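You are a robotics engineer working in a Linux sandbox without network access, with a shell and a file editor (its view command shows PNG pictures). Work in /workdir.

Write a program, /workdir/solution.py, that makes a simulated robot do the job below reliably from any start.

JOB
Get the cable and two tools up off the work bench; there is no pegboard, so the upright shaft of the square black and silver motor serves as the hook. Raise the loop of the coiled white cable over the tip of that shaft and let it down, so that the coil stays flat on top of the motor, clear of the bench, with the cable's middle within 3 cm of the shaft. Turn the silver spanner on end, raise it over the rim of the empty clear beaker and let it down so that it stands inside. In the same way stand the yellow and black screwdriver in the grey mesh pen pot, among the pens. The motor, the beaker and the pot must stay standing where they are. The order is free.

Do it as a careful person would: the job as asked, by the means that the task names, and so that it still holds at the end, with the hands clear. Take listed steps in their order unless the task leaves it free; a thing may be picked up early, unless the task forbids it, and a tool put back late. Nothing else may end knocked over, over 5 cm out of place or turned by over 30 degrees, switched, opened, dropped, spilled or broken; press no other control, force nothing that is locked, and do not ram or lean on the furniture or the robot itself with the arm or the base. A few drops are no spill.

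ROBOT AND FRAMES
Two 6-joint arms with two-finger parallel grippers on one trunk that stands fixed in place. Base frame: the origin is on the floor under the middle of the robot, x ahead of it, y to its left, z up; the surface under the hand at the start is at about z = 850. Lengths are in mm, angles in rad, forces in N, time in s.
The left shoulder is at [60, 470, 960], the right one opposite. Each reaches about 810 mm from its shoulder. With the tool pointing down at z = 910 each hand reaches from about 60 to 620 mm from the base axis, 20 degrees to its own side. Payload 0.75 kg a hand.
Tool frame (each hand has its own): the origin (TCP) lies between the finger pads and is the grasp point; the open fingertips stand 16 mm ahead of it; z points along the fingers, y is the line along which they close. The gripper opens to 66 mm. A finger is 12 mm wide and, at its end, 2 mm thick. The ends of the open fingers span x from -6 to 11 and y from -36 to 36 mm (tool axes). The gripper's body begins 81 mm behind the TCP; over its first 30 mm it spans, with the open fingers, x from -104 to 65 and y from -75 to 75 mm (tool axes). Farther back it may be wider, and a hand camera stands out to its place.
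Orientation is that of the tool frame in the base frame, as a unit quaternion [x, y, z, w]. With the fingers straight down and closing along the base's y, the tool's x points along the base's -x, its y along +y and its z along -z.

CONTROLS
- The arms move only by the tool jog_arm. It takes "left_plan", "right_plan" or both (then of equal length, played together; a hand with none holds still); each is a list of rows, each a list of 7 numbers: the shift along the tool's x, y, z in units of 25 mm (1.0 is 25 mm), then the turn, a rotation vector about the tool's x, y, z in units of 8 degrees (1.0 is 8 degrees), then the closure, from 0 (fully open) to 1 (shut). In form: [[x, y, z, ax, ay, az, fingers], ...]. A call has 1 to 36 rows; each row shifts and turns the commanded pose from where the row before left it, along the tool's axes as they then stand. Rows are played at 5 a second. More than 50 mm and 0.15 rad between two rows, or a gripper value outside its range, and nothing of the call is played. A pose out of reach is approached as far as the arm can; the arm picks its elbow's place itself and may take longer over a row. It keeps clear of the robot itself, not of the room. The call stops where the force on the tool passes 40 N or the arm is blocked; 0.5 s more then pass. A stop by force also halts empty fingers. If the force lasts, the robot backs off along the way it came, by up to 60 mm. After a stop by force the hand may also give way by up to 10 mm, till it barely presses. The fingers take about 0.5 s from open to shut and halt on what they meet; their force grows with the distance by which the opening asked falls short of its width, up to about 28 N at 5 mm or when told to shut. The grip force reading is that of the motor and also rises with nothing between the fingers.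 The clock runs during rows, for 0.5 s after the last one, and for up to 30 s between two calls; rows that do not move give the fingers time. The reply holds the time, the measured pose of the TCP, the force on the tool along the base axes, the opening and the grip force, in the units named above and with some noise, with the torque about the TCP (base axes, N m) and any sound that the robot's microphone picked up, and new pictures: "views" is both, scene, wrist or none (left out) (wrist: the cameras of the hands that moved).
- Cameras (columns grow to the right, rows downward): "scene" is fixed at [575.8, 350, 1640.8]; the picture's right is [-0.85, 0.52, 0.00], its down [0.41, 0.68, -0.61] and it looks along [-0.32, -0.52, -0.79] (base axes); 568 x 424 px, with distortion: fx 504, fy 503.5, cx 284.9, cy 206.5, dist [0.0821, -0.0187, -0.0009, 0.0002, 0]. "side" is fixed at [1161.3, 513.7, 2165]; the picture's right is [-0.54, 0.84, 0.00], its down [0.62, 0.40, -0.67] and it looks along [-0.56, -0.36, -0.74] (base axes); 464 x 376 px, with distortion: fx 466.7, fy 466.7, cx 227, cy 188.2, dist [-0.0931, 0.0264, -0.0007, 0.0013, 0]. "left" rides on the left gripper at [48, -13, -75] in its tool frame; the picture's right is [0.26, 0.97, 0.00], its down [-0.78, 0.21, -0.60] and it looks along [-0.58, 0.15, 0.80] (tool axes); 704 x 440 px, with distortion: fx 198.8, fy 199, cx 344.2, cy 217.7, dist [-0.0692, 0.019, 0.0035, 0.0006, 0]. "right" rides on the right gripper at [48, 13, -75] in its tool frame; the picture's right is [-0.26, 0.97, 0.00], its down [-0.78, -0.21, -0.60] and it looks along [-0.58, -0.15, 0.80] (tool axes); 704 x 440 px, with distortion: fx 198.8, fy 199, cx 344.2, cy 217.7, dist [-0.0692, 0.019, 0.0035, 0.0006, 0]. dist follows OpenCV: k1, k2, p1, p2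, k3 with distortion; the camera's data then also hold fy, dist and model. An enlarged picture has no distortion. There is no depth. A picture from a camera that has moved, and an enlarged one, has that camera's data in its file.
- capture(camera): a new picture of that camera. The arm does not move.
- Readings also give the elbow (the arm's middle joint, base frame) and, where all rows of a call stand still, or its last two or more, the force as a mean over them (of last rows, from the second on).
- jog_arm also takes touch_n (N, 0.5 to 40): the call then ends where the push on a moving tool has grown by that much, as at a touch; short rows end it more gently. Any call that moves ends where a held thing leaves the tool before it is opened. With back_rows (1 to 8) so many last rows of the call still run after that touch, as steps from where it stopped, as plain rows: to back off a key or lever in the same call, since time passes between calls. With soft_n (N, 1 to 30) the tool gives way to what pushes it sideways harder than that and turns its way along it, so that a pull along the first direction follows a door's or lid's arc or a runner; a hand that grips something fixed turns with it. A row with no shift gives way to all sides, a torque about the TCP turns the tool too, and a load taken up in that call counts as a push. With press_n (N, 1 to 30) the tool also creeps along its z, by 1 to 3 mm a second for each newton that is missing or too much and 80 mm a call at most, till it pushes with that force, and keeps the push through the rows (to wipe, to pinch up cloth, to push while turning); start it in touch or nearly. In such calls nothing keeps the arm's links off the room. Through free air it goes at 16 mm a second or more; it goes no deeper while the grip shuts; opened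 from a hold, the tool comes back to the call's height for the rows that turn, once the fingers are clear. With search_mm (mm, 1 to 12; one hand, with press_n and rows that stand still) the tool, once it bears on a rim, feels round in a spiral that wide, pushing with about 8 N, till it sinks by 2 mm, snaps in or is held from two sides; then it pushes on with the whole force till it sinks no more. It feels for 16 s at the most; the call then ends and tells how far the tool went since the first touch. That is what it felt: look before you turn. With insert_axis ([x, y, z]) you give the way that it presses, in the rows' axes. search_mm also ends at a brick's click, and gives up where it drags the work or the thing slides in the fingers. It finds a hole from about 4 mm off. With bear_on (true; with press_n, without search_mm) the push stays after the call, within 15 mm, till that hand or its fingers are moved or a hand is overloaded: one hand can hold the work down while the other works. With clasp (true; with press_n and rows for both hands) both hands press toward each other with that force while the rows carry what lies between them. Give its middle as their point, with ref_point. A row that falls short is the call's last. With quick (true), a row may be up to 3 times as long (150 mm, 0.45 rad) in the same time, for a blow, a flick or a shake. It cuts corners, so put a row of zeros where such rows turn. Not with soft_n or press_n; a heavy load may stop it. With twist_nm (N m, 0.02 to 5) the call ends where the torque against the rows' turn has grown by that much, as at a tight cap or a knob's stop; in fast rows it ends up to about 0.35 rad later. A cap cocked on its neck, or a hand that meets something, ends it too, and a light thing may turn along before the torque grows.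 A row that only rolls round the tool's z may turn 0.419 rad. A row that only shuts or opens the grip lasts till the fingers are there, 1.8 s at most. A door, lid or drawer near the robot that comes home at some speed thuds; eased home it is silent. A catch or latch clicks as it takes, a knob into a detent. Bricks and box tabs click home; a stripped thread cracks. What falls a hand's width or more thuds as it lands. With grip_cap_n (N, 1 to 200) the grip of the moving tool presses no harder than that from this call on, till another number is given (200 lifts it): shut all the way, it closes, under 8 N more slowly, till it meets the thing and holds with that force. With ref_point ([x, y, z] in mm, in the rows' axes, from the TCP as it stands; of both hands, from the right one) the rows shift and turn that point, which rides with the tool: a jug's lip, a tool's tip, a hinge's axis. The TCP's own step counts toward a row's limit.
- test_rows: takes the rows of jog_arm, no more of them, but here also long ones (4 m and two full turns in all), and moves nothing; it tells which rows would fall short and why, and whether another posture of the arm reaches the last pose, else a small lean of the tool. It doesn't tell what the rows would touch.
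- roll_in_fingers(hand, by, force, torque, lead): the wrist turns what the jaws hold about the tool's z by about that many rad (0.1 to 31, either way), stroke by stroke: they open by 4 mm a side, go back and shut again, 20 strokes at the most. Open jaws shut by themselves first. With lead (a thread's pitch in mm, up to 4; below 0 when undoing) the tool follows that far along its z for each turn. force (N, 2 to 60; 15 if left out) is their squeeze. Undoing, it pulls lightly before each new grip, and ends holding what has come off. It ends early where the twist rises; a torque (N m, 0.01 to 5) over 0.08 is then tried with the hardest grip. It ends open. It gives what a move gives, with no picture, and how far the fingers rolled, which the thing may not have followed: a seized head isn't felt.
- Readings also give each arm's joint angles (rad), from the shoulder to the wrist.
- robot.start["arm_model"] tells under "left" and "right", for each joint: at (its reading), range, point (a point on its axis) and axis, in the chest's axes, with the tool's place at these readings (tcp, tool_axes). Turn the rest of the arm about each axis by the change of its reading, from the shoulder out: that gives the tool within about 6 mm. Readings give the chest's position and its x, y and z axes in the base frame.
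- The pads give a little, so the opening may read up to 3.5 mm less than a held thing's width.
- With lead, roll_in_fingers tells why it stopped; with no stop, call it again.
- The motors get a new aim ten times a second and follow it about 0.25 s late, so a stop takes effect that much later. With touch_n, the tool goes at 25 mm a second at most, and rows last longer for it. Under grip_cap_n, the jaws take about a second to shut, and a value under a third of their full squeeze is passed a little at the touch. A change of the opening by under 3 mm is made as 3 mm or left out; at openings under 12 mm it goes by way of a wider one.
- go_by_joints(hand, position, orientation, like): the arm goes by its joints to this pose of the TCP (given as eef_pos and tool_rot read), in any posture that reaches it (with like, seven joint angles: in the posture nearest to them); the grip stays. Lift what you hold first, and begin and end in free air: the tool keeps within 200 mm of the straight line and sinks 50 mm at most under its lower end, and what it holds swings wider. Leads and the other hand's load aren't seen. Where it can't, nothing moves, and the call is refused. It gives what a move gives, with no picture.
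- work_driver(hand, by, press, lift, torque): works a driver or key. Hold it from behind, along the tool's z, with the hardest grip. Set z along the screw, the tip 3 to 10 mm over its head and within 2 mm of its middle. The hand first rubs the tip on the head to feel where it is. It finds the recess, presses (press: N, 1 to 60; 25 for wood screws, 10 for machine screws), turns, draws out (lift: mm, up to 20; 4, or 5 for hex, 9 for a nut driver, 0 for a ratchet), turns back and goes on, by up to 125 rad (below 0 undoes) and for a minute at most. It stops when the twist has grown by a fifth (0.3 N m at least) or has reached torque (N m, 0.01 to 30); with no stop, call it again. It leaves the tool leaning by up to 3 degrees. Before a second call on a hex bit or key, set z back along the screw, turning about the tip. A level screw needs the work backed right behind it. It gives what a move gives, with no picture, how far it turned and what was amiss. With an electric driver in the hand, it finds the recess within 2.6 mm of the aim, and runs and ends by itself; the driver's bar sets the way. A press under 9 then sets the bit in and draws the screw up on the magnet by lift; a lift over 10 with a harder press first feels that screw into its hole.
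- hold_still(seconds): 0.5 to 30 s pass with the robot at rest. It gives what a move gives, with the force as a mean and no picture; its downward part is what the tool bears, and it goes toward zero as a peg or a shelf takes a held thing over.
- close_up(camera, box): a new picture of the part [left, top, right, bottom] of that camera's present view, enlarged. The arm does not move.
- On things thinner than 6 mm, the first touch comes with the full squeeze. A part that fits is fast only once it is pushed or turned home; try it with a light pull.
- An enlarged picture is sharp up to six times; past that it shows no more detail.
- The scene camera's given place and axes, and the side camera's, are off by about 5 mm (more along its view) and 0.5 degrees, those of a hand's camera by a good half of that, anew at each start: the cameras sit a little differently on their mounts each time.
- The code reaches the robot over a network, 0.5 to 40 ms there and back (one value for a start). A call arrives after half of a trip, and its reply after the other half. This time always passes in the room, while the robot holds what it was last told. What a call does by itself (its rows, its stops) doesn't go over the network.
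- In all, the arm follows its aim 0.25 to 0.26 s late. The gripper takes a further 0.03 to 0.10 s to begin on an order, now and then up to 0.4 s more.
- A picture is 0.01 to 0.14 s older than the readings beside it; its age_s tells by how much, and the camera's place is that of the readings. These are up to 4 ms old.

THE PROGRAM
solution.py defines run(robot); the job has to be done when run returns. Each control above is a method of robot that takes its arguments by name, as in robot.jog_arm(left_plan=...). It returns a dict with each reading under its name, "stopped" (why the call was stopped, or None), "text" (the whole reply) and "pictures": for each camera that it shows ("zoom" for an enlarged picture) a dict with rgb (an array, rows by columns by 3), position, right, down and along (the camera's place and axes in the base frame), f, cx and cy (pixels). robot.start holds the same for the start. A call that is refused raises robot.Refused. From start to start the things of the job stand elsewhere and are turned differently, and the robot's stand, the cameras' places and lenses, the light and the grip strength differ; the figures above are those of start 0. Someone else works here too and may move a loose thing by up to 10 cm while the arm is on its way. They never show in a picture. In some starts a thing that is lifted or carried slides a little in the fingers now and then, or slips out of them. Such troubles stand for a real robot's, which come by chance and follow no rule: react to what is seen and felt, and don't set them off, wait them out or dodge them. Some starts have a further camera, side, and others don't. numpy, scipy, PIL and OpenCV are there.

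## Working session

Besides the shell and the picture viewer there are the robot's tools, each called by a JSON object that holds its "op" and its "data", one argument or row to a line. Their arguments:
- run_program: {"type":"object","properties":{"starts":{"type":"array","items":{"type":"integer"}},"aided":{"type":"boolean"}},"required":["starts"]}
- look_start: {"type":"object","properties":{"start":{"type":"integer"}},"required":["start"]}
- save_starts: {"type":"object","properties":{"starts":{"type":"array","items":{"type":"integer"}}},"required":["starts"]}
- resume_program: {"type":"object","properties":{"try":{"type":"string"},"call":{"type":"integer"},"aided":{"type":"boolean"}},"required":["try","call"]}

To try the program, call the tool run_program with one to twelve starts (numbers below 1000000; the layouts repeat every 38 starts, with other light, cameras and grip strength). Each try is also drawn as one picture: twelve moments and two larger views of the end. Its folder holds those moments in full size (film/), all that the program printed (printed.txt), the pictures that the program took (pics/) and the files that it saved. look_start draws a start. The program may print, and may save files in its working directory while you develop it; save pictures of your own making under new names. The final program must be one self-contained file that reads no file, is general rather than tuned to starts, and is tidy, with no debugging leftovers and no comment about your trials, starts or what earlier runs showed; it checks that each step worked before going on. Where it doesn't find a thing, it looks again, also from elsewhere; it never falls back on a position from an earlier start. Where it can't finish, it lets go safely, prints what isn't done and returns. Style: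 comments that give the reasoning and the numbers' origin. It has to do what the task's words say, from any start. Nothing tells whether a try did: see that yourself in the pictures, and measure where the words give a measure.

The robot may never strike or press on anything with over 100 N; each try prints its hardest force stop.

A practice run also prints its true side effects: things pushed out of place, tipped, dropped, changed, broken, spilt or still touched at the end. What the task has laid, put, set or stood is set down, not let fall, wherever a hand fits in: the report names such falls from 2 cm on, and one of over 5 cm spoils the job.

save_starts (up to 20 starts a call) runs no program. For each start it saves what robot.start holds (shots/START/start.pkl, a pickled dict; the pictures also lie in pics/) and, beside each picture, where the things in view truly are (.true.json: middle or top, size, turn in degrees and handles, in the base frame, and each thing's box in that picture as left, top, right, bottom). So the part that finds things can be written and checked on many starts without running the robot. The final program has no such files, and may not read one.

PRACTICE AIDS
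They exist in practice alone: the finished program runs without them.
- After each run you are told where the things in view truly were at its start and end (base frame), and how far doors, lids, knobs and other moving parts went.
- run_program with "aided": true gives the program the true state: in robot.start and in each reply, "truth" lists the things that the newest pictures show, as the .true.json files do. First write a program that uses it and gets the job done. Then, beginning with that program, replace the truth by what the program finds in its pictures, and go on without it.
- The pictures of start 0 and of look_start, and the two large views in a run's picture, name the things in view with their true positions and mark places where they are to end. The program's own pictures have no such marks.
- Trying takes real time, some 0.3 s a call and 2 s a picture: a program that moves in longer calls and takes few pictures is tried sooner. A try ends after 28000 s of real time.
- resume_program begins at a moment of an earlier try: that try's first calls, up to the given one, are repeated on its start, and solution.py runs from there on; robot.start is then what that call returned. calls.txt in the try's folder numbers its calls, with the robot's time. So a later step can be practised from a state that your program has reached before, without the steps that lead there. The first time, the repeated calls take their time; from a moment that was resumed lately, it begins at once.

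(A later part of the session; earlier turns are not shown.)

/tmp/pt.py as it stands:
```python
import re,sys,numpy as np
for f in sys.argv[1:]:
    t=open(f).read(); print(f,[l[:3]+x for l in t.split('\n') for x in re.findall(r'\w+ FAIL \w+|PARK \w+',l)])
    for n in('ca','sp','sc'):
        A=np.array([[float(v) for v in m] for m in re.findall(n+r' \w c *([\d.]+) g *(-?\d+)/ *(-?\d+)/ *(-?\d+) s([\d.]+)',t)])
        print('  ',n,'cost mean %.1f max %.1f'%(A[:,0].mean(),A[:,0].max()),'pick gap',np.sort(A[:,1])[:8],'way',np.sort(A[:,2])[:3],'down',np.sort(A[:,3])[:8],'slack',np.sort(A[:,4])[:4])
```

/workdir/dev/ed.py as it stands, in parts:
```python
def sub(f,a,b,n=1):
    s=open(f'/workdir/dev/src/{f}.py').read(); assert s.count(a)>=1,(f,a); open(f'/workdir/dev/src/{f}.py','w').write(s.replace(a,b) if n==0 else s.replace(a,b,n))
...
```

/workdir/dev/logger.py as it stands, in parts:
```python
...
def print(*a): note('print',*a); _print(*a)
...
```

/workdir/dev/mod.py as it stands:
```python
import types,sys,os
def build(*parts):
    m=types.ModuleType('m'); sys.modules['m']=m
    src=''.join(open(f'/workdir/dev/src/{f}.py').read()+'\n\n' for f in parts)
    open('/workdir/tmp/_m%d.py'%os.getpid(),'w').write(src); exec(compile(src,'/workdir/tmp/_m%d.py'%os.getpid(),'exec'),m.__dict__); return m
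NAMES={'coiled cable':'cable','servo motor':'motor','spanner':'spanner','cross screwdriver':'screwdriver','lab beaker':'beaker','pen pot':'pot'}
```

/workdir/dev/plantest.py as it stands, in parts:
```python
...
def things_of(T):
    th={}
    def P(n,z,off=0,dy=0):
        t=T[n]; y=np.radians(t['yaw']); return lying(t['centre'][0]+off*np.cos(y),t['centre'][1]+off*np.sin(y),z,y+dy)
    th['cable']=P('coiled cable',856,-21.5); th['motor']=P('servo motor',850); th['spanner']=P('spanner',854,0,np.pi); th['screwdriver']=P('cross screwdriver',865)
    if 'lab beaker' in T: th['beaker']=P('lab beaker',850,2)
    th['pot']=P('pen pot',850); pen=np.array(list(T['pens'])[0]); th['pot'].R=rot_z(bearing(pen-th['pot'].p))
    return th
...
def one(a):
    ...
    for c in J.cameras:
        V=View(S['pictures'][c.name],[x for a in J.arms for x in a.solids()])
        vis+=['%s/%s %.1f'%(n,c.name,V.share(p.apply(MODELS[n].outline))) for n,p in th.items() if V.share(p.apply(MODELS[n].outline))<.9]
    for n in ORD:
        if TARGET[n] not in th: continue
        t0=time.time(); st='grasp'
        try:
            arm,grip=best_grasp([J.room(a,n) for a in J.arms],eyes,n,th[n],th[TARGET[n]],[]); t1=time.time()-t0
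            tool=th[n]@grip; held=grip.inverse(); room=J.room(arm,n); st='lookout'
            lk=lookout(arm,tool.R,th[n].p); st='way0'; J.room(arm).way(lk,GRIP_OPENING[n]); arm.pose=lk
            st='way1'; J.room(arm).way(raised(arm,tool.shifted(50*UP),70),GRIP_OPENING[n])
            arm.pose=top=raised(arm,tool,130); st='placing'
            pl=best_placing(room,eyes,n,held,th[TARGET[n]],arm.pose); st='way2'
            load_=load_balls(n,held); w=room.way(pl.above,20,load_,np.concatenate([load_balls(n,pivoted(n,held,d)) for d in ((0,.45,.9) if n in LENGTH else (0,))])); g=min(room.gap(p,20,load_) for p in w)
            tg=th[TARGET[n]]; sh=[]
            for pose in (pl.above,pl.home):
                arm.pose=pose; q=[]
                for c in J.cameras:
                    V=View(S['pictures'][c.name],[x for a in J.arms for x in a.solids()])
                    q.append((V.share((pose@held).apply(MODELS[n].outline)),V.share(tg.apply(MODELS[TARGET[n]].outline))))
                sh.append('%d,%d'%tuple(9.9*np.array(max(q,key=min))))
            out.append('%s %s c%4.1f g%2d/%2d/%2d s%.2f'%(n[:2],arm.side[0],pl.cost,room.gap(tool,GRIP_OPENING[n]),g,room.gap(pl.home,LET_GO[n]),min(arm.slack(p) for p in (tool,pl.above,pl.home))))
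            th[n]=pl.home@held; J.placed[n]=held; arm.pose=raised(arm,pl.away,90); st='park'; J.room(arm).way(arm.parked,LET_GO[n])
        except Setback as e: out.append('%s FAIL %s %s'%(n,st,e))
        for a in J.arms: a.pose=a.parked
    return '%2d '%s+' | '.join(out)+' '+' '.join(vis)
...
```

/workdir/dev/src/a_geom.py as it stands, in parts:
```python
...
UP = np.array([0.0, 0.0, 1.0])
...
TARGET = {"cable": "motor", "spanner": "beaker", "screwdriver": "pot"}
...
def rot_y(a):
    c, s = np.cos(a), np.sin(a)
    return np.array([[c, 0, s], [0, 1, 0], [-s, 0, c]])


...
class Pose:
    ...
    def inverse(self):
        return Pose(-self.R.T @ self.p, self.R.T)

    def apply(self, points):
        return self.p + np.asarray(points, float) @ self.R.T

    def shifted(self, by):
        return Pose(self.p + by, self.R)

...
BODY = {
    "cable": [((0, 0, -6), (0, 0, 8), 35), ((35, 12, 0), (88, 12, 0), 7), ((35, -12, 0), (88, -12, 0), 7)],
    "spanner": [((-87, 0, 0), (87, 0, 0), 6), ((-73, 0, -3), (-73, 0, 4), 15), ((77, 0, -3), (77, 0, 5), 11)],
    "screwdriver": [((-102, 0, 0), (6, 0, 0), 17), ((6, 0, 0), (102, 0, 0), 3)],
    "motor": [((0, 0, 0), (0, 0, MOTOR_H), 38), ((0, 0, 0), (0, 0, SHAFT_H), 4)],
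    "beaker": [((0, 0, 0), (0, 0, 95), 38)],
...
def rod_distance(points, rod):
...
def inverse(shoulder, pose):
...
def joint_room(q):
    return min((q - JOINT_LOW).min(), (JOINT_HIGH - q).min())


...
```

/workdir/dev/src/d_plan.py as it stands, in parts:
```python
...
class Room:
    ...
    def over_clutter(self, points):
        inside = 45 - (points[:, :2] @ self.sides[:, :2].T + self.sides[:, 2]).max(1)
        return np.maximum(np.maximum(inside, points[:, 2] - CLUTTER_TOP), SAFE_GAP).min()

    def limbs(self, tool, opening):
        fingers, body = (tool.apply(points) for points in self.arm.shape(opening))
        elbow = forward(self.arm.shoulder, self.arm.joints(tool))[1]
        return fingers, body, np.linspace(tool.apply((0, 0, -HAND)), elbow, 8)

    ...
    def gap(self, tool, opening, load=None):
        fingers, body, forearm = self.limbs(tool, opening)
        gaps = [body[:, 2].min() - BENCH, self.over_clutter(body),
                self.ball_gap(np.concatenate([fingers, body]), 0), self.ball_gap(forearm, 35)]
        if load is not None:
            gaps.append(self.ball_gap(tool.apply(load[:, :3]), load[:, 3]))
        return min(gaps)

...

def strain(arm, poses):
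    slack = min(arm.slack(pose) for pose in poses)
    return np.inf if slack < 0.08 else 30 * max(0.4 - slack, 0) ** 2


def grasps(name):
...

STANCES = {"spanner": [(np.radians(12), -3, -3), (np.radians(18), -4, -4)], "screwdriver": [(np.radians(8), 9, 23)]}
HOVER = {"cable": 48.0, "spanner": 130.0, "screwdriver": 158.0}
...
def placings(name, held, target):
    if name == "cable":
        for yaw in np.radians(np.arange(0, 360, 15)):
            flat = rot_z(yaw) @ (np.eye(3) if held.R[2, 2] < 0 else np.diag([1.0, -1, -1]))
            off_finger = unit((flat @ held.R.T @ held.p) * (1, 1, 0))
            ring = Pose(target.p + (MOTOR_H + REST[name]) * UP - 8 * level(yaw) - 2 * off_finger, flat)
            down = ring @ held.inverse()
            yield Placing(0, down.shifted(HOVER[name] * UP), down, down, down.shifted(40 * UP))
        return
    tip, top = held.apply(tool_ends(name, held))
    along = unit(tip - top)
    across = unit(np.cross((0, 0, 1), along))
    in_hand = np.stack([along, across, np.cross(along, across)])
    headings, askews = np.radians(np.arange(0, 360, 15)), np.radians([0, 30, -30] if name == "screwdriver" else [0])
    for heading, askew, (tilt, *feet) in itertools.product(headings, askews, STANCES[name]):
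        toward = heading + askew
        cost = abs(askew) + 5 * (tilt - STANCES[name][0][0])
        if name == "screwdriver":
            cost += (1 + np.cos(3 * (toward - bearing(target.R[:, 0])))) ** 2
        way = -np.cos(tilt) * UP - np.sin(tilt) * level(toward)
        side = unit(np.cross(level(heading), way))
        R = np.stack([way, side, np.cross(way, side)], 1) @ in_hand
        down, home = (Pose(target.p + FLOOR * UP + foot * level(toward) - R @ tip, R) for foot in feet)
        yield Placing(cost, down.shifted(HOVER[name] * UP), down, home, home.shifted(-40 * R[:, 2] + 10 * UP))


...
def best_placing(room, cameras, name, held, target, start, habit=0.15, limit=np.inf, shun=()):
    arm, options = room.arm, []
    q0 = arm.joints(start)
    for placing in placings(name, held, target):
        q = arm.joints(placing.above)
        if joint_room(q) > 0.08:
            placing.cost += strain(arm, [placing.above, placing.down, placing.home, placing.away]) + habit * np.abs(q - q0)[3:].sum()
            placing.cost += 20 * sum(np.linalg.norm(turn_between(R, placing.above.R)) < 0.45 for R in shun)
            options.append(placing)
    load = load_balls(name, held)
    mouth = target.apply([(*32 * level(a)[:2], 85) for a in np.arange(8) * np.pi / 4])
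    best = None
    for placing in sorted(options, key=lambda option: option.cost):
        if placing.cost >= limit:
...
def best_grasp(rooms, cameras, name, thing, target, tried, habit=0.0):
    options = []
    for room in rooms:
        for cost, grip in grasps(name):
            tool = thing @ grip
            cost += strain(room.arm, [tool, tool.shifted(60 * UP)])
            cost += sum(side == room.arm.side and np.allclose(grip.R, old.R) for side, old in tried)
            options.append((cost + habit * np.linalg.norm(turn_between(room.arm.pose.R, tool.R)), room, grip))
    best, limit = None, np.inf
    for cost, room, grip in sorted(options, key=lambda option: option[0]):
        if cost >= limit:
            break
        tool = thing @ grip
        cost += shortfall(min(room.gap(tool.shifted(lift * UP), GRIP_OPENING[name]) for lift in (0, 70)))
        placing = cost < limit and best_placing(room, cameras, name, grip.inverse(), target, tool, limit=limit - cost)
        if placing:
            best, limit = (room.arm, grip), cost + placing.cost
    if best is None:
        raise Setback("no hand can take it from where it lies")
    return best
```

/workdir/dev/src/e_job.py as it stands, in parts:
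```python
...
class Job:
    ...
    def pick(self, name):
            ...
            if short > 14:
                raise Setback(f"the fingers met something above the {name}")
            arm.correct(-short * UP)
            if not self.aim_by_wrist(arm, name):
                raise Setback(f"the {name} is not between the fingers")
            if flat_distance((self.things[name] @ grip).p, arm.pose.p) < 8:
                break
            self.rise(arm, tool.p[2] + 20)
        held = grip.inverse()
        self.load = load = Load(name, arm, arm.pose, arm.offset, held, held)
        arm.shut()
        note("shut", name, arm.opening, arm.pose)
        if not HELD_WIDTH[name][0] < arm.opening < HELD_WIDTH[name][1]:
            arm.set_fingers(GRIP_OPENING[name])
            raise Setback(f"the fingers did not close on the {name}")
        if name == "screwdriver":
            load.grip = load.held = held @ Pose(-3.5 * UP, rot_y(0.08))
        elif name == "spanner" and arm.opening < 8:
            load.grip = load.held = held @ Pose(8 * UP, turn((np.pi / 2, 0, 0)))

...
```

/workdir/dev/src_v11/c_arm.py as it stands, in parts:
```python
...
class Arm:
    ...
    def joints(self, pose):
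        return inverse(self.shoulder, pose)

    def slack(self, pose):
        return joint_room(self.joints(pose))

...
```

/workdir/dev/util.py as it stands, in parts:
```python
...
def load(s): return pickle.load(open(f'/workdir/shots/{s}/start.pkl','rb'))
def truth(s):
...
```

```bash
cd /workdir/dev; python lg.py 012_start4 0 60 | cut -c1-220 | head -90; python rel2.py 011,012; python lg.py 012_start26 0 400 q | cut -c1-200 | tail -40
```

```text
0 start
1 t24 l 15  d292 c0.00 [ 189.8  299.1 1129.8] w 66.0 F [ 5.7 -9.  11.3] 
2 t27 r 10  d106 c0.00 [ 191.7 -299.  1127.6] w 66.0 F [6.8 8.2 9.6] 
3 capture scene
4 capture side
5 close_up scene [96, 36, 349, 424]
6 close_up side [232, 62, 346, 236]
7 t35 l 16  d261 c0.06 [ 420.2  148.5 1029.5] w 61.9 F [-16.6  13.1  -7.7] 
8 t36 l 1  d5 c0.06 [ 425.   145.5 1025.6] w 61.9 F [-17.3  16.3  -9.1] 
9 capture scene
10 capture side
11 capture left
     # lookout screwdriver True <421 142 865 az-140 el0> [[0.97 <416 135 865 az-141 el0>] [0.75 <408 134 865 az-139 el0>] [0.49 <429 143 865 az25 el0>]] P <425 146 1026 az39 el0>  TRUE [420 138 865] -141
12 t41 l 3  d68 c0.06 [467.7 175.5 991.5] w 61.9 F [-0.9 -0.8  4.9] 
13 t42 l 1  d6 c0.06 [471.5 177.4 985.4] w 61.9 F [ 3.7 -4.7  7.2] 
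14 t44 l 6  d69 c0.06 [471.3 178.  916.1] w 61.9 F [ 3.7 -2.5  6.1] 
15 capture left
     # hover screwdriver 0.84 1.00 <421 142 865 az-141 el0> <424 145 865 az-140 el0> P <477 186 916 az38 el0>  TRUE [420 138 865] -141
16 t45 l 3  d30 c0.06 [470.1 179.  885.9] w 61.9 F [ 2.5 -2.9  6. ] 
17 t46 l 1  d3 c0.06 [470.9 182.2 880.9] w 61.9 F [ 6.7 -5.5  4.2] 
18 t49 l 13 P d0 c0.06 [471.8 182.  866.6] w 61.4 F [ 1.8 -2.1 11.4] 
19 t50 l 6 P d0 c0.06 [471.8 182.  866.7] w 61.6 F [ 0.9 -2.5  7.4] 
     # down screwdriver 0.70 <474 187 866 az39 el0> <474 187 867 az40 el0>  TRUE [420 138 865] -141
20 capture left
     # hover screwdriver 0.71 1.00 <421 142 865 az-140 el0> <423 145 865 az-139 el0> P <474 187 866 az40 el0>  TRUE [420 138 865] -141
21 t54 l 6 P d0 c1.00 [471.9 182.  866.6] w 30.4 F [-5.2  3.1  6.6] 
     # shut screwdriver 30.40 <473 185 866 az40 el0>  TRUE [420 138 865] -142
22 t56 l 11  d130 c1.00 [470.4 185.5 970.2] w 30.7 F [-3.8  2.  -9.4] 
     # print Setback: the hand cannot bring it there. 
23 t58 l 6  d64 c1.00 [473.5 182.8 915.7] w 30.7 F [ 16.1 -10.1   1.4] 
24 t59 l 1  d9 c1.00 [473.1 182.1 915.3] w 30.7 F [ 3.8 -1.7  1.7] 
25 t60 l 1  d9 c1.00 [472.3 181.4 913.5] w 30.7 F [-5.3  4.4  2.3] 
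26 t63 l 16 P d0 c1.00 [472.7 180.2 902.7] w 30.4 F [ 4.  -2.4  7.2] 
27 t67 l 16 P d0 c1.00 [472.7 179.9 899.3] w 30.4 F [ 4.1 -1.2  6.4] 
28 t71 l 16 P d0 c1.00 [472.2 180.3 894.4] w 30.4 F [ 4.9 -2.4  6.6] 
29 t74 l 16 P d0 c1.00 [472.1 180.1 890.9] w 30.4 F [ 4.1 -2.8  6.8] 
30 t78 l 16 P d0 c1.00 [472.3 179.6 888. ] w 30.4 F [ 4.3 -2.   6.6] 
31 t80 l 3  d0 c0.06 [471.9 179.8 886.1] w 62.4 F [ 4.3 -2.   6.4] 
32 t82 l 11  d125 c0.06 [471.1 180.6 987.3] w 62.4 F [-2.7  1.  -8.2] 
33 t86 l 17  d292 c0.06 [ 190.7  299.9 1147.1] w 62.4 F [ 8.2 -7.6  8.1] 
34 t87 l 2  d17 c0.06 [ 188.   302.3 1131.1] w 62.4 F [ 3.9 -6.8  9.8] 
35 t88 l 1  d3 c0.06 [ 188.7  301.1 1130.6] w 62.4 F [ 1.2 -4.5  8.8] 
36 capture scene
37 capture side
38 close_up scene [95, 36, 348, 424]
39 close_up side [232, 62, 346, 236]
40 t98 l 17  d229 c0.06 [ 391.8  171.1 1025.6] w 62.4 F [-13.    9.2  -5.4] 
41 capture scene
42 capture side
43 capture left
     # lookout screwdriver True <411 152 865 az-140 el0> [[0.99 <406 145 865 az-141 el0>] [0.94 <402 144 865 az-140 el0>] [0.48 <418 154 865 az24 el0>]] P <392 171 1026 az38 el0>  TRUE [408 150 865] -145
44 t105 l 4  d78 c0.06 [459.1 187.7 992.1] w 62.4 F [-15.6   9.4  -3.7] 
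45 t107 l 6  d71 c0.06 [462.2 187.2 926.6] w 62.4 F [ 2.6 -2.3  6.5] 
46 t108 l 1  d6 c0.06 [460.9 188.5 921.8] w 62.4 F [ 3.4 -2.8  7. ] 
47 capture left
     # hover screwdriver 0.86 1.00 <411 152 865 az-141 el0> <412 151 865 az-140 el0> P <465 196 922 az38 el0>  TRUE [408 150 865] -145
48 t109 l 3  d30 c0.06 [459.6 188.5 892.3] w 62.4 F [ 4.3 -1.6  5.8] 
49 t112 l 16 P d0 c0.06 [459.8 188.1 871.9] w 62.7 F [ 5.4 -2.2 12.7] 
50 t114 l 6 P d0 c0.06 [459.7 188.1 871.9] w 62.4 F [4.1 0.2 8.7] 
     # down screwdriver 0.41 <464 196 871 az39 el0> <463 196 872 az39 el0>  TRUE [408 150 865] -145
51 capture left
     # hover screwdriver 0.77 1.00 <411 152 865 az-140 el0> <416 154 865 az-140 el0> P <463 196 871 az39 el0>  TRUE [408 150 865] -145
52 t117 l 6 P d0 c1.00 [459.8 188.3 870.8] w 31.2 F [1.9 0.3 7.4] 
     # shut screwdriver 31.20 <459 194 870 az39 el0>  TRUE [408 149 865] -146
53 t120 l 11  d130 c1.00 [456.7 189.8 977.1] w 31.2 F [ -1.1   0.9 -10.2] 
     # print Setback: the hand cannot bring it there. 
54 t121 l 6  d65 c1.00 [461.1 187.3 928.8] w 31.2 F [ 7.  -4.2  3.5] 
55 t122 l 2  d17 c1.00 [460.5 188.4 915. ] w 31.2 F [-7.1  4.4 -0.6] 
56 t126 l 16 P d0 c1.00 [461.4 187.7 892.4] w 31.2 F [ 3.5 -1.8  5.3] 
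57 t130 l 16 P d0 c1.00 [462.1 187.5 871.5] w 31.2 F [ 2.8 -1.4  5.9] 
58 t132 l 6 P d0 c1.00 [462.2 187.3 871. ] w 31.2 F [ 5.6 -3.4  7.7] 
59 t133 l 3  d0 c0.06 [463.8 184.4 872.7] w 61.1 F [ 5.3 -5.1  6.1] 
60 t136 l 12  d138 c0.06 [460.6 189.3 986.6] w 62.1 F [-1.4  1.4 -8.2] 
011_start10  tip r21 z 4 rim r28 lean  7 dir   35  ->  tip r38 z28 rim r30 lean 44 dir   16
011_start12  tip r10 z 5 rim r24 lean  9 dir  -12  ->  tip r35 z27 rim r30 lean 43 dir   -8
011_start14  tip r19 z 4 rim r32 lean  8 dir    4  ->  tip r17 z 5 rim r32 lean  9 dir    7
011_start2   tip r22 z 4 rim r31 lean  6 dir  -21  ->  tip r21 z 4 rim r33 lean  9 dir  -23
011_start22  tip r20 z 4 rim r30 lean  6 dir    5  ->  tip r26 z18 rim r31 lean 36 dir    1
011_start26  tip r13 z 5 rim r28 lean  9 dir    2  ->  tip r36 z27 rim r29 lean 43 dir   -6
011_start31  tip r10 z 4 rim r27 lean 12 dir   15  ->  tip r35 z27 rim r30 lean 43 dir    0
011_start32  tip r24 z 4 rim r33 lean  6 dir  -16  ->  tip r24 z 4 rim r34 lean  7 dir  -20
011_start34  tip r 5 z 5 rim r20 lean  9 dir    5  ->  tip r36 z28 rim r30 lean 43 dir    5
011_start36  tip r18 z 4 rim r22 lean  3 dir   -2  ->  tip r27 z 7 rim r36 lean 22 dir   43
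011_start4   tip r 9 z 4 rim r26 lean 11 dir   -9  ->  tip r36 z28 rim r29 lean 44 dir   -1
011_start5   tip r15 z 4 rim r30 lean  9 dir  -11  ->  tip r36 z28 rim r30 lean 44 dir   -6
012_start10  tip r22 z 4 rim r32 lean  7 dir   11  ->  tip r22 z 4 rim r32 lean  7 dir   11
012_start12  tip r19 z 3 rim r30 lean  7 dir  -18  ->  tip r36 z27 rim r31 lean 43 dir   12
012_start22  tip r20 z 4 rim r32 lean  7 dir   -8  ->  tip r20 z 4 rim r32 lean  7 dir   -8
012_start26  tip r50 z 5 rim r42 lean 10 dir  111  ->  tip r48 z 5 rim r41 lean 10 dir  106
012_start31  tip r13 z 4 rim r33 lean 12 dir    4  ->  tip r36 z28 rim r31 lean 44 dir  -10
012_start34  tip r19 z 4 rim r31 lean  8 dir   15  ->  tip r16 z 4 rim r32 lean 11 dir   19
012_start5   tip r14 z 4 rim r31 lean 10 dir   -6  ->  tip r38 z28 rim r30 lean 43 dir  -19
     # lookout screwdriver True <314 119 865 az-107 el0> [[0.97 <328 130 865 az-112 el0>] [0.90 <327 126 865 az-112 el0>] [0.45 <332 140 865 az82 el0>]] P <287 125 1026 az-107 el0>  TRUE [309 114 865]
     # hover screwdriver 0.52 0.43 <314 119 865 az-112 el0> <299 117 865 az-111 el0> P <341 185 922 az-113 el0>  TRUE [309 114 865] -108
     # down screwdriver -1.59 <339 185 871 az-111 el0> <340 184 870 az-111 el0>  TRUE [309 114 865] -108
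     # hover screwdriver 0.41 0.38 <314 119 865 az-111 el0> <310 114 865 az-112 el0> P <340 184 871 az-111 el0>  TRUE [309 114 865] -108
     # shut screwdriver 32.80 <345 189 870 az-111 el0>  TRUE [310 114 866] -110
     # print Setback: the left arm was stopped in row 11 (left hand): the held thing left the tool; the commanded pose is now the measured one. 
     # lookout screwdriver True <323 132 865 az-111 el0> [[0.97 <336 141 865 az-115 el0>] [0.90 <337 145 865 az-115 el0>] [0.46 <329 123 865 az-116 el0>]] P <274 148 1030 az-110 el0>  TRUE [321 126 86
     # hover screwdriver 0.55 0.43 <323 132 865 az-115 el0> <308 131 865 az-116 el0> P <352 197 925 az-115 el0>  TRUE [321 126 866] -109
     # down screwdriver -1.81 <352 197 875 az-116 el0> <352 196 874 az-116 el0>  TRUE [321 126 866] -109
     # hover screwdriver 0.42 0.38 <323 132 865 az-116 el0> <321 128 865 az-117 el0> P <352 196 875 az-116 el0>  TRUE [321 126 866] -109
     # shut screwdriver 29.70 <354 201 875 az-116 el0>  TRUE [320 126 866] -110
     # print Setback: the left arm was stopped in row 10 (left hand): the held thing left the tool; the commanded pose is now the measured one. 
     # lookout screwdriver True <342 131 865 az-132 el0> [[0.85 <340 146 865 az-129 el0>] [0.70 <338 142 865 az-131 el0>] [0.58 <343 152 865 az-127 el0>]] P <395 205 1022 az-126 el30>  TRUE [335 128 8
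     # hover screwdriver 0.67 0.76 <342 131 865 az-129 el0> <336 124 865 az-130 el0> P <387 186 916 az-130 el29>  TRUE [335 128 858] -127
     # down screwdriver -6.36 <388 186 866 az-130 el29> <390 185 860 az-130 el30>  TRUE [335 128 858] -127
     # hover screwdriver 0.45 0.51 <342 131 865 az-130 el0> <339 130 865 az-130 el0> P <390 185 866 az-130 el30>  TRUE [335 128 858] -127
     # shut screwdriver 31.30 <390 188 866 az-130 el30>  TRUE [335 127 858] -128
     # hand screwdriver 0.51 [ 10   4 -12] 2 [P P] False <467 119 1189 az-175 el-48>  TRUE [ 456  111 1105] -117
     # sight screwdriver 1.36 1.76 2 <468 118 1106 az-148 el-82> <455 113 1108 az-140 el-81> <438 103 850 az83 el0> [P P] False <477 123 1177 az-175 el-48>  TRUE [ 456  111 1105] -117
     # lowered screwdriver 3.90 <481 123 1024 az-177 el-48> <480 128 1028 az-176 el-50>  TRUE [460 119 955] -114
     # sight screwdriver 0.67 1.71 2 <460 117 955 az-131 el-82> <463 122 961 az-115 el-78> <438 103 850 az83 el0> [P P] True <480 128 1024 az-176 el-50>  TRUE [460 119 955] -114
     # leant screwdriver <490 132 1024 az-176 el-50> <492 132 1024 az-174 el-50>  TRUE [472 122 955] -110
     # in place screwdriver scene 0.81 True <464 118 953 az-118 el-76> [438.5 103.2 850. ] P <66 -5 29 az-1 el34>  TRUE [470 123 955] -104
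     # print Not done: the cable is not at the motor. 
     # print Not done: the spanner is not at the beaker. 
     # print The screwdriver is in its place at the pot. 
```

```bash
cd /workdir/dev; cat > t6.py <<'E'
import sys; s=int(sys.argv[1]); name=sys.argv[2]; sys.argv=['','2','0','cps']
from plantest import *
np.set_printoptions(suppress=True,precision=2,linewidth=200)
S=load(s); J=Job(types.SimpleNamespace(start=S)); th=J.things=things_of(truth(s))
print({n:p.p.round() for n,p in th.items()}); print([j['range'] for j in S['arm_model']['left']['joints']] if 'joints' in S['arm_model']['left'] else S['arm_model']['left'])
for a in J.arms: a.pose=a.parked
for arm in J.arms:
    room=J.room(arm,name); out=[]
    for cost,grip in grasps(name):
        tool=th[name]@grip
        if min(arm.slack(tool),arm.slack(tool.shifted(60*UP)))<0: continue
        held=grip.inverse()@Pose(-3.5*UP, rot_y(0.08))
        best=max(placings(name,held,th[TARGET[name]]),key=lambda pl:min(arm.slack(p) for p in (pl.above,pl.down,pl.home,pl.away)))
        sl=[arm.slack(p) for p in (best.above,best.down,best.home,best.away)]
        pl=best_placing(room,J.eyes,name,held,th[TARGET[name]],tool)
        out.append((-min(sl),arm.side,'%.1f'%cost,grip.p,grip.R[:,2],'pick %.2f'%min(arm.slack(tool),arm.slack(tool.shifted(60*UP))),'gap %.0f'%room.gap(tool,62),np.array(sl),arm.joints(best.above),arm.joints(best.down),'%.0f'%room.gap(best.home,56),pl and '%.1f'%pl.cost))
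    for o in sorted(out,key=lambda o:o[0])[:14]: print(*o[1:])
E
python t6.py 4 screwdriver
```

```text
{'cable': array([321., -60., 856.]), 'motor': array([416., -63., 850.]), 'spanner': array([ 367., -288.,  854.]), 'screwdriver': array([420., 138., 865.]), 'beaker': array([ 497., -345.,  850.]), 'pot': array([531., -54., 850.])}
{'at': [1.10095, 0.62553, 0.0, 0.65328, 0.00052, 1.87797, 1.09816], 'range': [[-3.05433, 3.05433], [-1.81514, 1.22173], [0.0, 0.0], [0.03491, 3.10669], [-3.05433, 3.05433], [-1.8326, 2.19911], [-3.05433, 3.05433]], 'point': [[60.0, 470.0, -48.0], [60.0, 470.0, 0.0], [60.0, 470.0, 0.0], [161.4, 270.3, 208.3], [248.1, 99.6, 265.9], [291.4, 14.2, 294.7], [290.7, 15.6, 190.0]], 'axis': [[0.0, 0.0, -1.0], [0.8917, 0.4527, 0.0], [0.0, 0.0, 0.0], [0.8917, 0.4527, 0.0], [-0.4335, 0.8539, -0.2879], [0.8917, 0.4526, -0.0004], [0.0072, -0.0133, 0.9999]], 'slides': [False, False, False, False, False, False, False], 'tcp': [290.0, 16.8, 95.0], 'tool_axes': [[-1.0, 0.0021, 0.0064], [0.0022, 0.9999, 0.0133], [-0.0064, 0.0133, -0.9999]]}
left 3.6 [-54.56   3.83  11.77] [-0.34 -0.29 -0.89] pick 0.33 gap 8 [0.34 0.35 0.32 0.44] [-0.71  0.71  0.89 -1.87  0.64  1.93] [-0.71  0.87  1.13 -2.27  0.83  2.46] -1 None
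left 3.6 [-54.56  -3.83  11.77] [-0.34  0.29 -0.89] pick 0.52 gap 8 [0.34 0.35 0.32 0.44] [-0.71  0.71  0.89 -1.87  0.64  1.88] [-0.71  0.87  1.13 -2.27  0.83  2.4 ] 1 19.4
left 4.3 [-52.68   3.61  11.12] [-0.34 -0.29 -0.89] pick 0.34 gap 8 [0.35 0.34 0.32 0.44] [-0.71  0.71  0.9  -1.88  0.64 -1.2 ] [-0.71  0.88  1.13 -2.27  0.84 -0.68] 2 18.0
left 4.3 [-52.68  -3.61  11.12] [-0.34  0.29 -0.89] pick 0.52 gap 8 [0.34 0.34 0.32 0.44] [-0.71  0.71  0.89 -1.88  0.64 -1.26] [-0.71  0.88  1.13 -2.27  0.84 -0.73] 2 17.6
left 5.6 [-42.56   3.83  11.77] [-0.34 -0.29 -0.89] pick 0.34 gap 8 [0.39 0.33 0.31 0.43] [-0.7   0.71  0.94 -1.92  0.65  1.99] [-0.7   0.89  1.14 -2.28  0.86  2.48] 1 19.3
left 5.6 [-42.56  -3.83  11.77] [-0.34  0.29 -0.89] pick 0.52 gap 8 [0.39 0.33 0.31 0.43] [-0.7   0.71  0.94 -1.92  0.65  1.94] [-0.7   0.89  1.14 -2.28  0.86  2.43] 2 16.6
left 3.3 [-54.27   1.27   7.22] [-0.34 -0.16 -0.93] pick 0.53 gap 8 [0.31 0.33 0.31 0.43] [-0.71  0.73  0.86 -1.85  0.63 -1.25] [-0.71  0.89  1.1  -2.26  0.82 -0.71] -1 None
left 3.3 [-54.27  -1.27   7.22] [-0.34  0.16 -0.93] pick 0.70 gap 8 [0.3  0.33 0.31 0.43] [-0.71  0.73  0.85 -1.85  0.63 -1.28] [-0.71  0.89  1.1  -2.26  0.82 -0.74] -1 None
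left 6.3 [-40.68   3.61  11.12] [-0.34 -0.29 -0.89] pick 0.35 gap 8 [0.39 0.33 0.3  0.42] [-0.7   0.71  0.94 -1.93  0.66 -1.14] [-0.7   0.89  1.14 -2.29  0.86 -0.66] 2 15.9
left 6.3 [-40.68  -3.61  11.12] [-0.34  0.29 -0.89] pick 0.53 gap 8 [0.39 0.33 0.3  0.42] [-0.7   0.71  0.94 -1.93  0.66 -1.19] [-0.7   0.89  1.14 -2.29  0.86 -0.71] 2 15.5
left 2.6 [-56.15   1.39   7.89] [-0.34 -0.16 -0.93] pick 0.53 gap 8 [0.3  0.34 0.31 0.43] [-0.71  0.73  0.85 -1.84  0.63  1.89] [-0.71  0.88  1.1  -2.26  0.82  2.43] -4 None
left 5.6 [-42.94   3.58  11.01] [-0.17 -0.3  -0.94] pick 0.26 gap 8 [0.3  0.4  0.38 0.51] [-0.71  0.69  0.85 -1.49  0.6  -1.56] [-0.71  0.82  1.15 -2.06  0.69 -0.86] 6 12.0
left 5.6 [-42.94  -3.58  11.01] [-0.17  0.3  -0.94] pick 0.51 gap 8 [0.3  0.4  0.38 0.51] [-0.71  0.69  0.85 -1.49  0.6  -1.61] [-0.71  0.82  1.15 -2.06  0.69 -0.91] 6 11.1
left 2.6 [-56.15  -1.39   7.89] [-0.34  0.16 -0.93] pick 0.70 gap 8 [0.3  0.34 0.31 0.43] [-0.71  0.73  0.85 -1.84  0.63  1.85] [-0.71  0.88  1.1  -2.26  0.82  2.4 ] -3 None
```

```bash
cd /workdir/dev; cat ed.py; python - <<'E'
from ed import *
sub('src/d_plan.py','''def strain(arm, poses):
    slack = min(arm.slack(pose) for pose in poses)
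    return np.inf if slack < 0.08 else 30 * max(0.4 - slack, 0) ** 2
''','''def strain(arm, poses):
    slack = min(arm.slack(pose) for pose in poses)
    return np.inf if slack < 0.02 else 30 * max(0.4 - slack, 0) ** 2 + 100 * max(0.16 - slack, 0)
''')
sub('src/d_plan.py','''STANCES = {''','''def in_hand(name, grip):
    return grip.inverse() @ Pose(-3.5 * UP, rot_y(0.08)) if name == "screwdriver" else grip.inverse()


STANCES = {''')
sub('src/d_plan.py','''    in_hand = np.stack([along, across, np.cross(along, across)])''','''    frame = np.stack([along, across, np.cross(along, across)])''')
sub('src/d_plan.py','''1) @ in_hand''','''1) @ frame''')
sub('src/d_plan.py','''name, grip.inverse(), target, tool''','''name, in_hand(name, grip), target, tool''')
sub('src/d_plan.py','''        if joint_room(q) > 0.08:''','''        if joint_room(q) > 0.02:''')
sub('src/e_job.py','''        held = grip.inverse()
''','''        held = in_hand(name, grip)
''')
sub('src/e_job.py','''        if name == "screwdriver":
            load.grip = load.held = held @ Pose(-3.5 * UP, rot_y(0.08))
        elif name''','''        if name''')
sub('plantest.py','held=grip.inverse();','held=in_hand(n,grip);')
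E
sed -i "s/s%.2f'%(n\[:2\],arm.side\[0\],pl.cost/s%.2f'%(n[:2],arm.side[0],pl.cost/" plantest.py; time python plantest.py 2 'range(38)' cps > /tmp/p1; python /tmp/pt.py /tmp/p1; cut -c1-150 /tmp/p1
```

```text
def sub(f,a,b,n=1):
    s=open(f'/workdir/dev/src/{f}.py').read(); assert s.count(a)>=1,(f,a); open(f'/workdir/dev/src/{f}.py','w').write(s.replace(a,b) if n==0 else s.replace(a,b,n))
def between(f,a,b,new):
    s=open(f'/workdir/dev/src/{f}.py').read(); i=s.index(a); j=s.index(b,i) if b else len(s); open(f'/workdir/dev/src/{f}.py','w').write(s[:i]+new+s[j:])
/tmp/p1 []
   ca cost mean 1.1 max 2.9 pick gap [23. 23. 24. 24. 26. 26. 28. 28.] way [21. 26. 28.] down [0. 0. 0. 0. 0. 0. 0. 0.] slack [0.2  0.22 0.28 0.31]
   sp cost mean 1.3 max 3.1 pick gap [14. 15. 17. 17. 17. 17. 17. 17.] way [32. 32. 32.] down [17. 17. 17. 17. 17. 21. 21. 21.] slack [0.27 0.3  0.37 0.39]
   sc cost mean 3.2 max 7.5 pick gap [ 8.  8.  8.  8.  8.  8.  9. 11.] way [31. 31. 32.] down [11. 12. 12. 12. 12. 12. 12. 13.] slack [0.09 0.18 0.23 0.29]
 0 ca r c 2.9 g33/28/ 0 s0.33 | sp r c 2.1 g17/38/17 s0.61 | sc l c 7.0 g16/31/12 s0.61 
 1 ca r c 0.8 g50/28/ 0 s0.47 | sp r c 1.6 g49/32/21 s0.27 | sc l c 1.8 g26/33/18 s0.45 
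 2 ca l c 1.4 g41/28/ 0 s0.60 | sp r c 1.3 g22/32/23 s0.68 | sc l c 4.1 g17/33/13 s0.71 
 3 ca r c 0.7 g32/26/ 0 s0.41 | sp r c 0.8 g24/32/23 s0.55 | sc l c 4.1 g11/32/14 s0.36 
 4 ca r c 0.1 g40/28/ 0 s0.46 | sp r c 1.2 g24/32/21 s0.46 | sc l c 7.5 g 9/32/12 s0.09 
 5 ca r c 1.3 g30/28/ 0 s0.46 | sp r c 1.1 g26/32/21 s0.45 | sc l c 4.1 g17/33/12 s0.38 
 6 ca r c 1.6 g26/29/ 0 s0.58 | sp r c 1.2 g41/32/21 s0.65 | sc l c 1.8 g 8/35/21 s0.42 
 7 ca r c 0.5 g31/28/ 0 s0.44 | sp r c 0.7 g34/38/26 s0.39 | sc l c 3.9 g24/34/12 s0.41 
 8 ca l c 0.7 g50/29/ 0 s0.57 | sp r c 1.0 g25/38/26 s0.48 | sc l c 4.6 g17/32/13 s0.39 
 9 ca r c 1.6 g24/29/ 0 s0.37 | sp r c 2.0 g17/38/17 s0.47 | sc l c 2.2 g24/34/18 s0.37 
10 ca r c 0.8 g29/28/ 0 s0.39 | sp r c 0.8 g17/32/23 s0.46 | sc l c 4.0 g12/32/13 s0.45 
11 ca r c 0.7 g44/28/ 0 s0.37 | sp r c 1.4 g50/32/21 s0.69 | sc l c 1.5 g 8/35/22 s0.45 
12 ca r c 0.4 g33/28/ 0 s0.42 | sp r c 2.2 g17/32/23 s0.50 | sc l c 2.1 g29/33/20 s0.43 spanner/side 0.3 beaker/side 0.0
13 ca l c 1.6 g44/28/ 0 s0.49 | sp r c 1.3 g50/32/21 s0.80 | sc l c 2.0 g28/33/21 s0.23 
14 ca l c 0.3 g34/28/ 0 s0.39 | sp r c 1.5 g50/32/21 s0.40 | sc l c 0.7 g40/34/25 s0.43 
15 ca r c 0.6 g28/28/ 0 s0.35 | sp r c 0.6 g34/38/25 s0.52 | sc l c 4.9 g17/31/15 s0.34 
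16 ca r c 0.5 g44/28/ 0 s0.31 | sp r c 0.8 g50/38/25 s0.78 | sc l c 1.6 g24/33/23 s0.33 
17 ca r c 0.3 g50/29/ 0 s0.53 | sp r c 1.3 g50/32/21 s0.72 | sc l c 4.2 g11/33/13 s0.57 
18 ca r c 0.5 g30/28/ 0 s0.34 | sp r c 0.4 g20/38/28 s0.63 | sc l c 0.9 g 8/33/24 s0.40 motor/side 0.0 spanner/side 0.0
19 ca r c 0.3 g49/29/ 0 s0.40 | sp r c 0.9 g26/32/21 s0.54 | sc l c 2.4 g29/35/19 s0.40 
20 ca r c 1.1 g39/28/ 0 s0.43 | sp r c 1.3 g31/32/21 s0.80 | sc l c 1.8 g50/34/22 s0.37 
21 ca r c 0.7 g50/28/ 0 s0.58 | sp r c 0.3 g21/32/32 s0.30 | sc l c 3.8 g14/34/13 s0.40 
22 ca r c 2.5 g24/28/ 0 s0.22 | sp r c 0.9 g17/32/23 s0.65 | sc l c 4.0 g12/33/12 s0.46 
23 ca r c 0.6 g23/29/ 0 s0.45 | sp r c 1.4 g50/32/21 s0.55 | sc l c 4.3 g12/33/12 s0.43 motor/side 0.5 spanner/side 0.5 beaker/side 0.0
24 ca r c 0.9 g41/28/ 0 s0.48 | sp r c 1.1 g19/32/23 s0.60 | sc l c 1.7 g 8/33/21 s0.42 
25 ca r c 1.0 g35/28/ 0 s0.79 | sp r c 2.1 g15/38/17 s0.51 | sc l c 6.5 g18/33/13 s0.18 
26 ca r c 1.6 g44/29/ 0 s0.49 | sp r c 0.8 g17/32/23 s0.42 | sc l c 4.1 g24/34/11 s0.61 
27 ca r c 0.9 g34/28/ 0 s0.28 | sp r c 1.3 g50/32/21 s0.65 | sc l c 3.8 g22/34/13 s0.33 
28 ca r c 1.9 g28/29/ 0 s0.42 | sp r c 1.3 g38/32/21 s0.52 | sc l c 1.7 g22/34/23 s0.34 
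29 ca r c 0.5 g34/29/ 0 s0.36 | sp r c 0.6 g50/38/25 s0.65 | sc l c 2.1 g36/33/19 s0.36 
30 ca r c 0.9 g35/29/ 0 s0.44 | sp r c 1.7 g50/32/21 s0.41 | sc l c 1.5 g30/34/22 s0.29 
31 ca r c 1.8 g26/29/ 0 s0.20 | sp r c 1.5 g29/32/21 s0.37 | sc l c 2.3 g 8/34/18 s0.44 
32 ca r c 2.5 g35/28/ 0 s0.45 | sp r c 3.1 g14/32/23 s0.61 | sc l c 4.3 g17/33/13 s0.58 motor/side 0.7 beaker/side 0.1
33 ca r c 1.8 g23/29/ 0 s0.36 | sp r c 0.4 g22/38/38 s0.71 | sc l c 0.9 g39/33/23 s0.48 motor/side 0.4
34 ca r c 0.9 g50/21/ 0 s0.42 | sc l c 4.3 g24/33/13 s0.29 
35 ca r c 2.1 g34/28/ 0 s0.40 | sp r c 1.8 g17/38/17 s0.50 | sc l c 0.7 g27/34/24 s0.54 
36 ca r c 0.4 g44/28/ 0 s0.35 | sp r c 1.9 g17/38/17 s0.40 | sc l c 1.3 g 8/34/21 s0.31 
37 ca r c 0.4 g40/28/ 0 s0.45 | sp r c 1.4 g50/32/21 s0.41 | sc l c 5.4 g15/32/13 s0.77 Traceback (most recent call last):
  File "<stdin>", line 2, in <module>
  File "/workdir/dev/ed.py", line 2, in sub
    s=open(f'/workdir/dev/src/{f}.py').read(); assert s.count(a)>=1,(f,a); open(f'/workdir/dev/src/{f}.py','w').write(s.replace(a,b) if n==0 else s.replace(a,b,n))
      ~~~~^^^^^^^^^^^^^^^^^^^^^^^^^^^^
FileNotFoundError: [Errno 2] No such file or directory: '/workdir/dev/src/src/d_plan.py.py'

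real	1m25.155s
user	2m47.100s
sys	0m0.118s
```

```bash
cd /workdir/dev; python - <<'E'
from ed import *
sub('d_plan','''def strain(arm, poses):
    slack = min(arm.slack(pose) for pose in poses)
    return np.inf if slack < 0.08 else 30 * max(0.4 - slack, 0) ** 2
''','''def strain(arm, poses):
    slack = min(arm.slack(pose) for pose in poses)
    return np.inf if slack < 0.02 else 30 * max(0.4 - slack, 0) ** 2 + 100 * max(0.16 - slack, 0)
''')
sub('d_plan','''STANCES = {''','''def in_hand(name, grip):
    return grip.inverse() @ Pose(-3.5 * UP, rot_y(0.08)) if name == "screwdriver" else grip.inverse()


STANCES = {''')
sub('d_plan','''    in_hand = np.stack([along, across, np.cross(along, across)])''','''    frame = np.stack([along, across, np.cross(along, across)])''')
sub('d_plan','''1) @ in_hand''','''1) @ frame''')
sub('d_plan','''name, grip.inverse(), target, tool''','''name, in_hand(name, grip), target, tool''')
sub('d_plan','''        if joint_room(q) > 0.08:''','''        if joint_room(q) > 0.02:''')
sub('e_job','''        held = grip.inverse()
''','''        held = in_hand(name, grip)
''')
sub('e_job','''        if name == "screwdriver":
            load.grip = load.held = held @ Pose(-3.5 * UP, rot_y(0.08))
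        elif name''','''        if name''')
E
sed -i 's/held=grip.inverse();/held=in_hand(n,grip);/' plantest.py;  time python plantest.py 2 'range(38)' cps > /tmp/p2; python /tmp/pt.py /tmp/p2; cut -d'|' -f3 /tmp/p2 | cut -c1-40 | paste - - - -
```

```text
/tmp/p2 []
   ca cost mean 1.1 max 2.9 pick gap [23. 23. 24. 24. 26. 26. 28. 28.] way [21. 26. 28.] down [0. 0. 0. 0. 0. 0. 0. 0.] slack [0.2  0.22 0.28 0.31]
   sp cost mean 1.3 max 3.1 pick gap [14. 15. 17. 17. 17. 17. 17. 17.] way [32. 32. 32.] down [17. 17. 17. 17. 17. 21. 21. 21.] slack [0.27 0.3  0.37 0.39]
   sc cost mean 3.1 max 10.0 pick gap [ 8.  8.  8.  8.  9. 11. 11. 11.] way [31. 32. 32.] down [ 6.  9. 12. 12. 14. 14. 14. 14.] slack [0.17 0.19 0.23 0.25]
 sc l c 3.1 g 9/35/15 s0.63 	 sc l c 1.3 g26/33/21 s0.40 	 sc l c 3.5 g17/33/15 s0.69 	 sc l c 3.4 g11/32/16 s0.36 
 sc l c10.0 g11/32/ 6 s0.19 	 sc l c 3.5 g17/33/14 s0.38 	 sc l c 6.8 g17/32/ 9 s0.27 	 sc l c 2.8 g24/32/17 s0.41 
 sc l c 3.5 g21/32/17 s0.38 	 sc l c 1.8 g24/34/22 s0.37 	 sc l c 3.5 g12/32/15 s0.45 	 sc l c 3.9 g12/35/12 s0.66 
 sc l c 1.6 g29/35/22 s0.43 spanner/side	 sc l c 2.0 g38/35/22 s0.41 	 sc l c 0.5 g40/34/26 s0.47 	 sc l c 4.9 g17/31/17 s0.25 
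 sc l c 1.4 g24/33/20 s0.43 	 sc l c 3.5 g11/33/15 s0.57 	 sc l c 3.0 g 8/33/16 s0.43 motor/side 0	 sc l c 2.0 g29/35/21 s0.40 
 sc l c 2.2 g50/34/20 s0.37 	 sc l c 3.1 g14/34/15 s0.41 	 sc l c 3.3 g12/33/14 s0.47 	 sc l c 3.5 g12/33/14 s0.43 motor/side 0
 sc l c 1.8 g 8/33/20 s0.42 	 sc l c 5.9 g18/32/14 s0.17 	 sc l c 3.4 g24/34/16 s0.51 	 sc l c 2.9 g22/34/16 s0.34 
 sc l c 1.9 g35/34/22 s0.39 	 sc l c 1.6 g36/33/22 s0.36 	 sc l c 2.4 g21/34/20 s0.35 	 sc l c 1.6 g 8/34/22 s0.44 
 sc l c 4.0 g17/33/15 s0.52 motor/side 0	 sc l c 0.6 g39/35/26 s0.32 motor/side 0		 sc l c 0.7 g27/34/25 s0.43 
 sc l c 2.9 g 8/32/19 s0.37 	 sc l c 4.4 g15/34/12 s0.49 		
real	1m27.315s
user	2m50.529s
sys	0m0.101s
```

```bash
cd /workdir/dev; cat > t6.py <<'E'
import sys; ss=eval(sys.argv[1]); name=sys.argv[2]; sys.argv=['','2','0','cps']
from plantest import *
np.set_printoptions(suppress=True,precision=2,linewidth=200)
for s in ss:
    S=load(s); J=Job(types.SimpleNamespace(start=S)); th=J.things=things_of(truth(s))
    for a in J.arms: a.pose=a.parked
    arm,grip=best_grasp([J.room(a,name) for a in J.arms],J.eyes,name,th[name],th[TARGET[name]],[]); room=J.room(arm,name)
    tool=th[name]@grip; pl=best_placing(room,J.eyes,name,in_hand(name,grip),th[TARGET[name]],tool)
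    print(s,'grip',grip.p,'z',grip.R[:,2],'x',grip.R[:,0],'cost %.1f'%pl.cost,'home x',pl.home.R[:,0],'z',pl.home.R[:,2],arm.joints(pl.above),arm.joints(pl.home))
    f,b,fo=room.limbs(pl.home,56); nm=[n+str(i) for n,p in th.items() if n!=name for i in range(len(BODY[n]))]
    o=sorted((rod_distance(P,r).min()-rr,k,n,pl.home.inverse().apply(P[rod_distance(P,r).argmin()]).round()) for k,P,rr in(('f',f,0),('b',b,0),('fo',fo,35)) for n,r in zip(nm+['x']*20,room.rods))[:3]
    print('     ',[('%.0f'%a,b,c,d) for a,b,c,d in o],'clutter %.0f'%room.over_clutter(b))
E
python t6.py '(4,6,11,25,37,15,0)' screwdriver
```

```text
4 grip [-68.7    0.     1.63] z [-0.17  0.   -0.98] x [-0.98  0.    0.17] cost 9.9 home x [0.06 0.05 1.  ] z [ 0.86 -0.5  -0.03] [-0.91  0.71  0.74  1.21  0.41  1.88] [-0.89  0.83  1.05  2.2   0.45  0.81]
      [('6', 'b', 'pot1', array([-27.,  30., -81.])), ('8', 'b', 'pot0', array([-78.,  22., -88.])), ('9', 'f', 'pot1', array([-24.,  28., -81.]))] clutter 34
6 grip [-57.   0.   1.] z [ 0.  0. -1.] x [-1.  0. -0.] cost 6.7 home x [ 0.14 -0.16  0.98] z [ 0.86 -0.48 -0.2 ] [-1.22  0.08  1.64  1.44  0.7   1.65] [-1.21  0.32  1.88  1.98  0.76  0.94]
      [('9', 'f', 'pot1', array([-26., -28., -66.])), ('9', 'b', 'pot1', array([-27., -15., -81.])), ('11', 'f', 'pot2', array([-15.,  28., -10.]))] clutter 76
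11 grip [-71.  -0.   1.] z [ 0.  0. -1.] x [1. 0. 0.] cost 3.9 home x [-0.17 -0.12 -0.98] z [ 0.95  0.24 -0.2 ] [-0.97  0.35  1.21  1.36  1.23 -1.56] [-0.94  0.47  1.57  1.56  1.15 -2.07]
      [('13', 'f', 'pot3', array([ 26.,  28., -37.])), ('16', 'b', 'pot1', array([ 59., -22., -73.])), ('19', 'f', 'pot1', array([ 28., -39., -65.]))] clutter 80
25 grip [-71.    -3.38  10.41] z [ 0.    0.31 -0.95] x [1. 0. 0.] cost 5.8 home x [-0.22  0.02 -0.98] z [ 0.84 -0.5  -0.2 ] [-0.93  0.63  0.74  0.79  0.55 -0.89] [-0.91  0.71  1.14  1.75  0.37 -1.94]
      [('14', 'f', 'pot3', array([ 31.,  28., -50.])), ('17', 'f', 'pot1', array([ 31., -49., -50.])), ('23', 'f', 'pot2', array([ 12., -28.,   3.]))] clutter 54
37 grip [-71.  -0.   1.] z [ 0.  0. -1.] x [1. 0. 0.] cost 4.4 home x [-0.21 -0.01 -0.98] z [ 0.94 -0.27 -0.2 ] [-0.96  0.19  1.45  1.34  0.69 -1.5 ] [-0.93  0.36  1.75  1.93  0.69 -2.25]
      [('12', 'f', 'pot3', array([ 31.,  28., -50.])), ('19', 'b', 'pot1', array([ 59., -22., -73.])), ('19', 'f', 'pot1', array([ 28., -38., -66.]))] clutter 53
15 grip [-71.  -0.   1.] z [ 0.  0. -1.] x [1. 0. 0.] cost 4.9 home x [ 0.01  0.21 -0.98] z [ 0.27 -0.94 -0.2 ] [-0.78  0.6   0.8  -0.96  0.63  1.04] [-0.8   0.68  1.19 -1.72  0.49  1.91]
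      [('17', 'b', 'pot1', array([ 59.,  -4., -73.])), ('19', 'f', 'pot2', array([ 21., -28., -24.])), ('20', 'f', 'pot1', array([ 28.,  28., -66.]))] clutter 81
0 grip [-71.     3.38  10.41] z [ 0.   -0.31 -0.95] x [1. 0. 0.] cost 3.0 home x [-0.2  -0.04 -0.98] z [ 0.98 -0.01 -0.2 ] [-1.04  0.16  1.49  1.39  1.03 -1.59] [-1.01  0.32  1.81  1.71  0.98 -2.16]
      [('16', 'f', 'pot1', array([ 31., -38., -50.])), ('16', 'f', 'pot3', array([ 26.,  28., -37.])), ('20', 'b', 'pot1', array([ 46., -22., -73.]))] clutter 67
```

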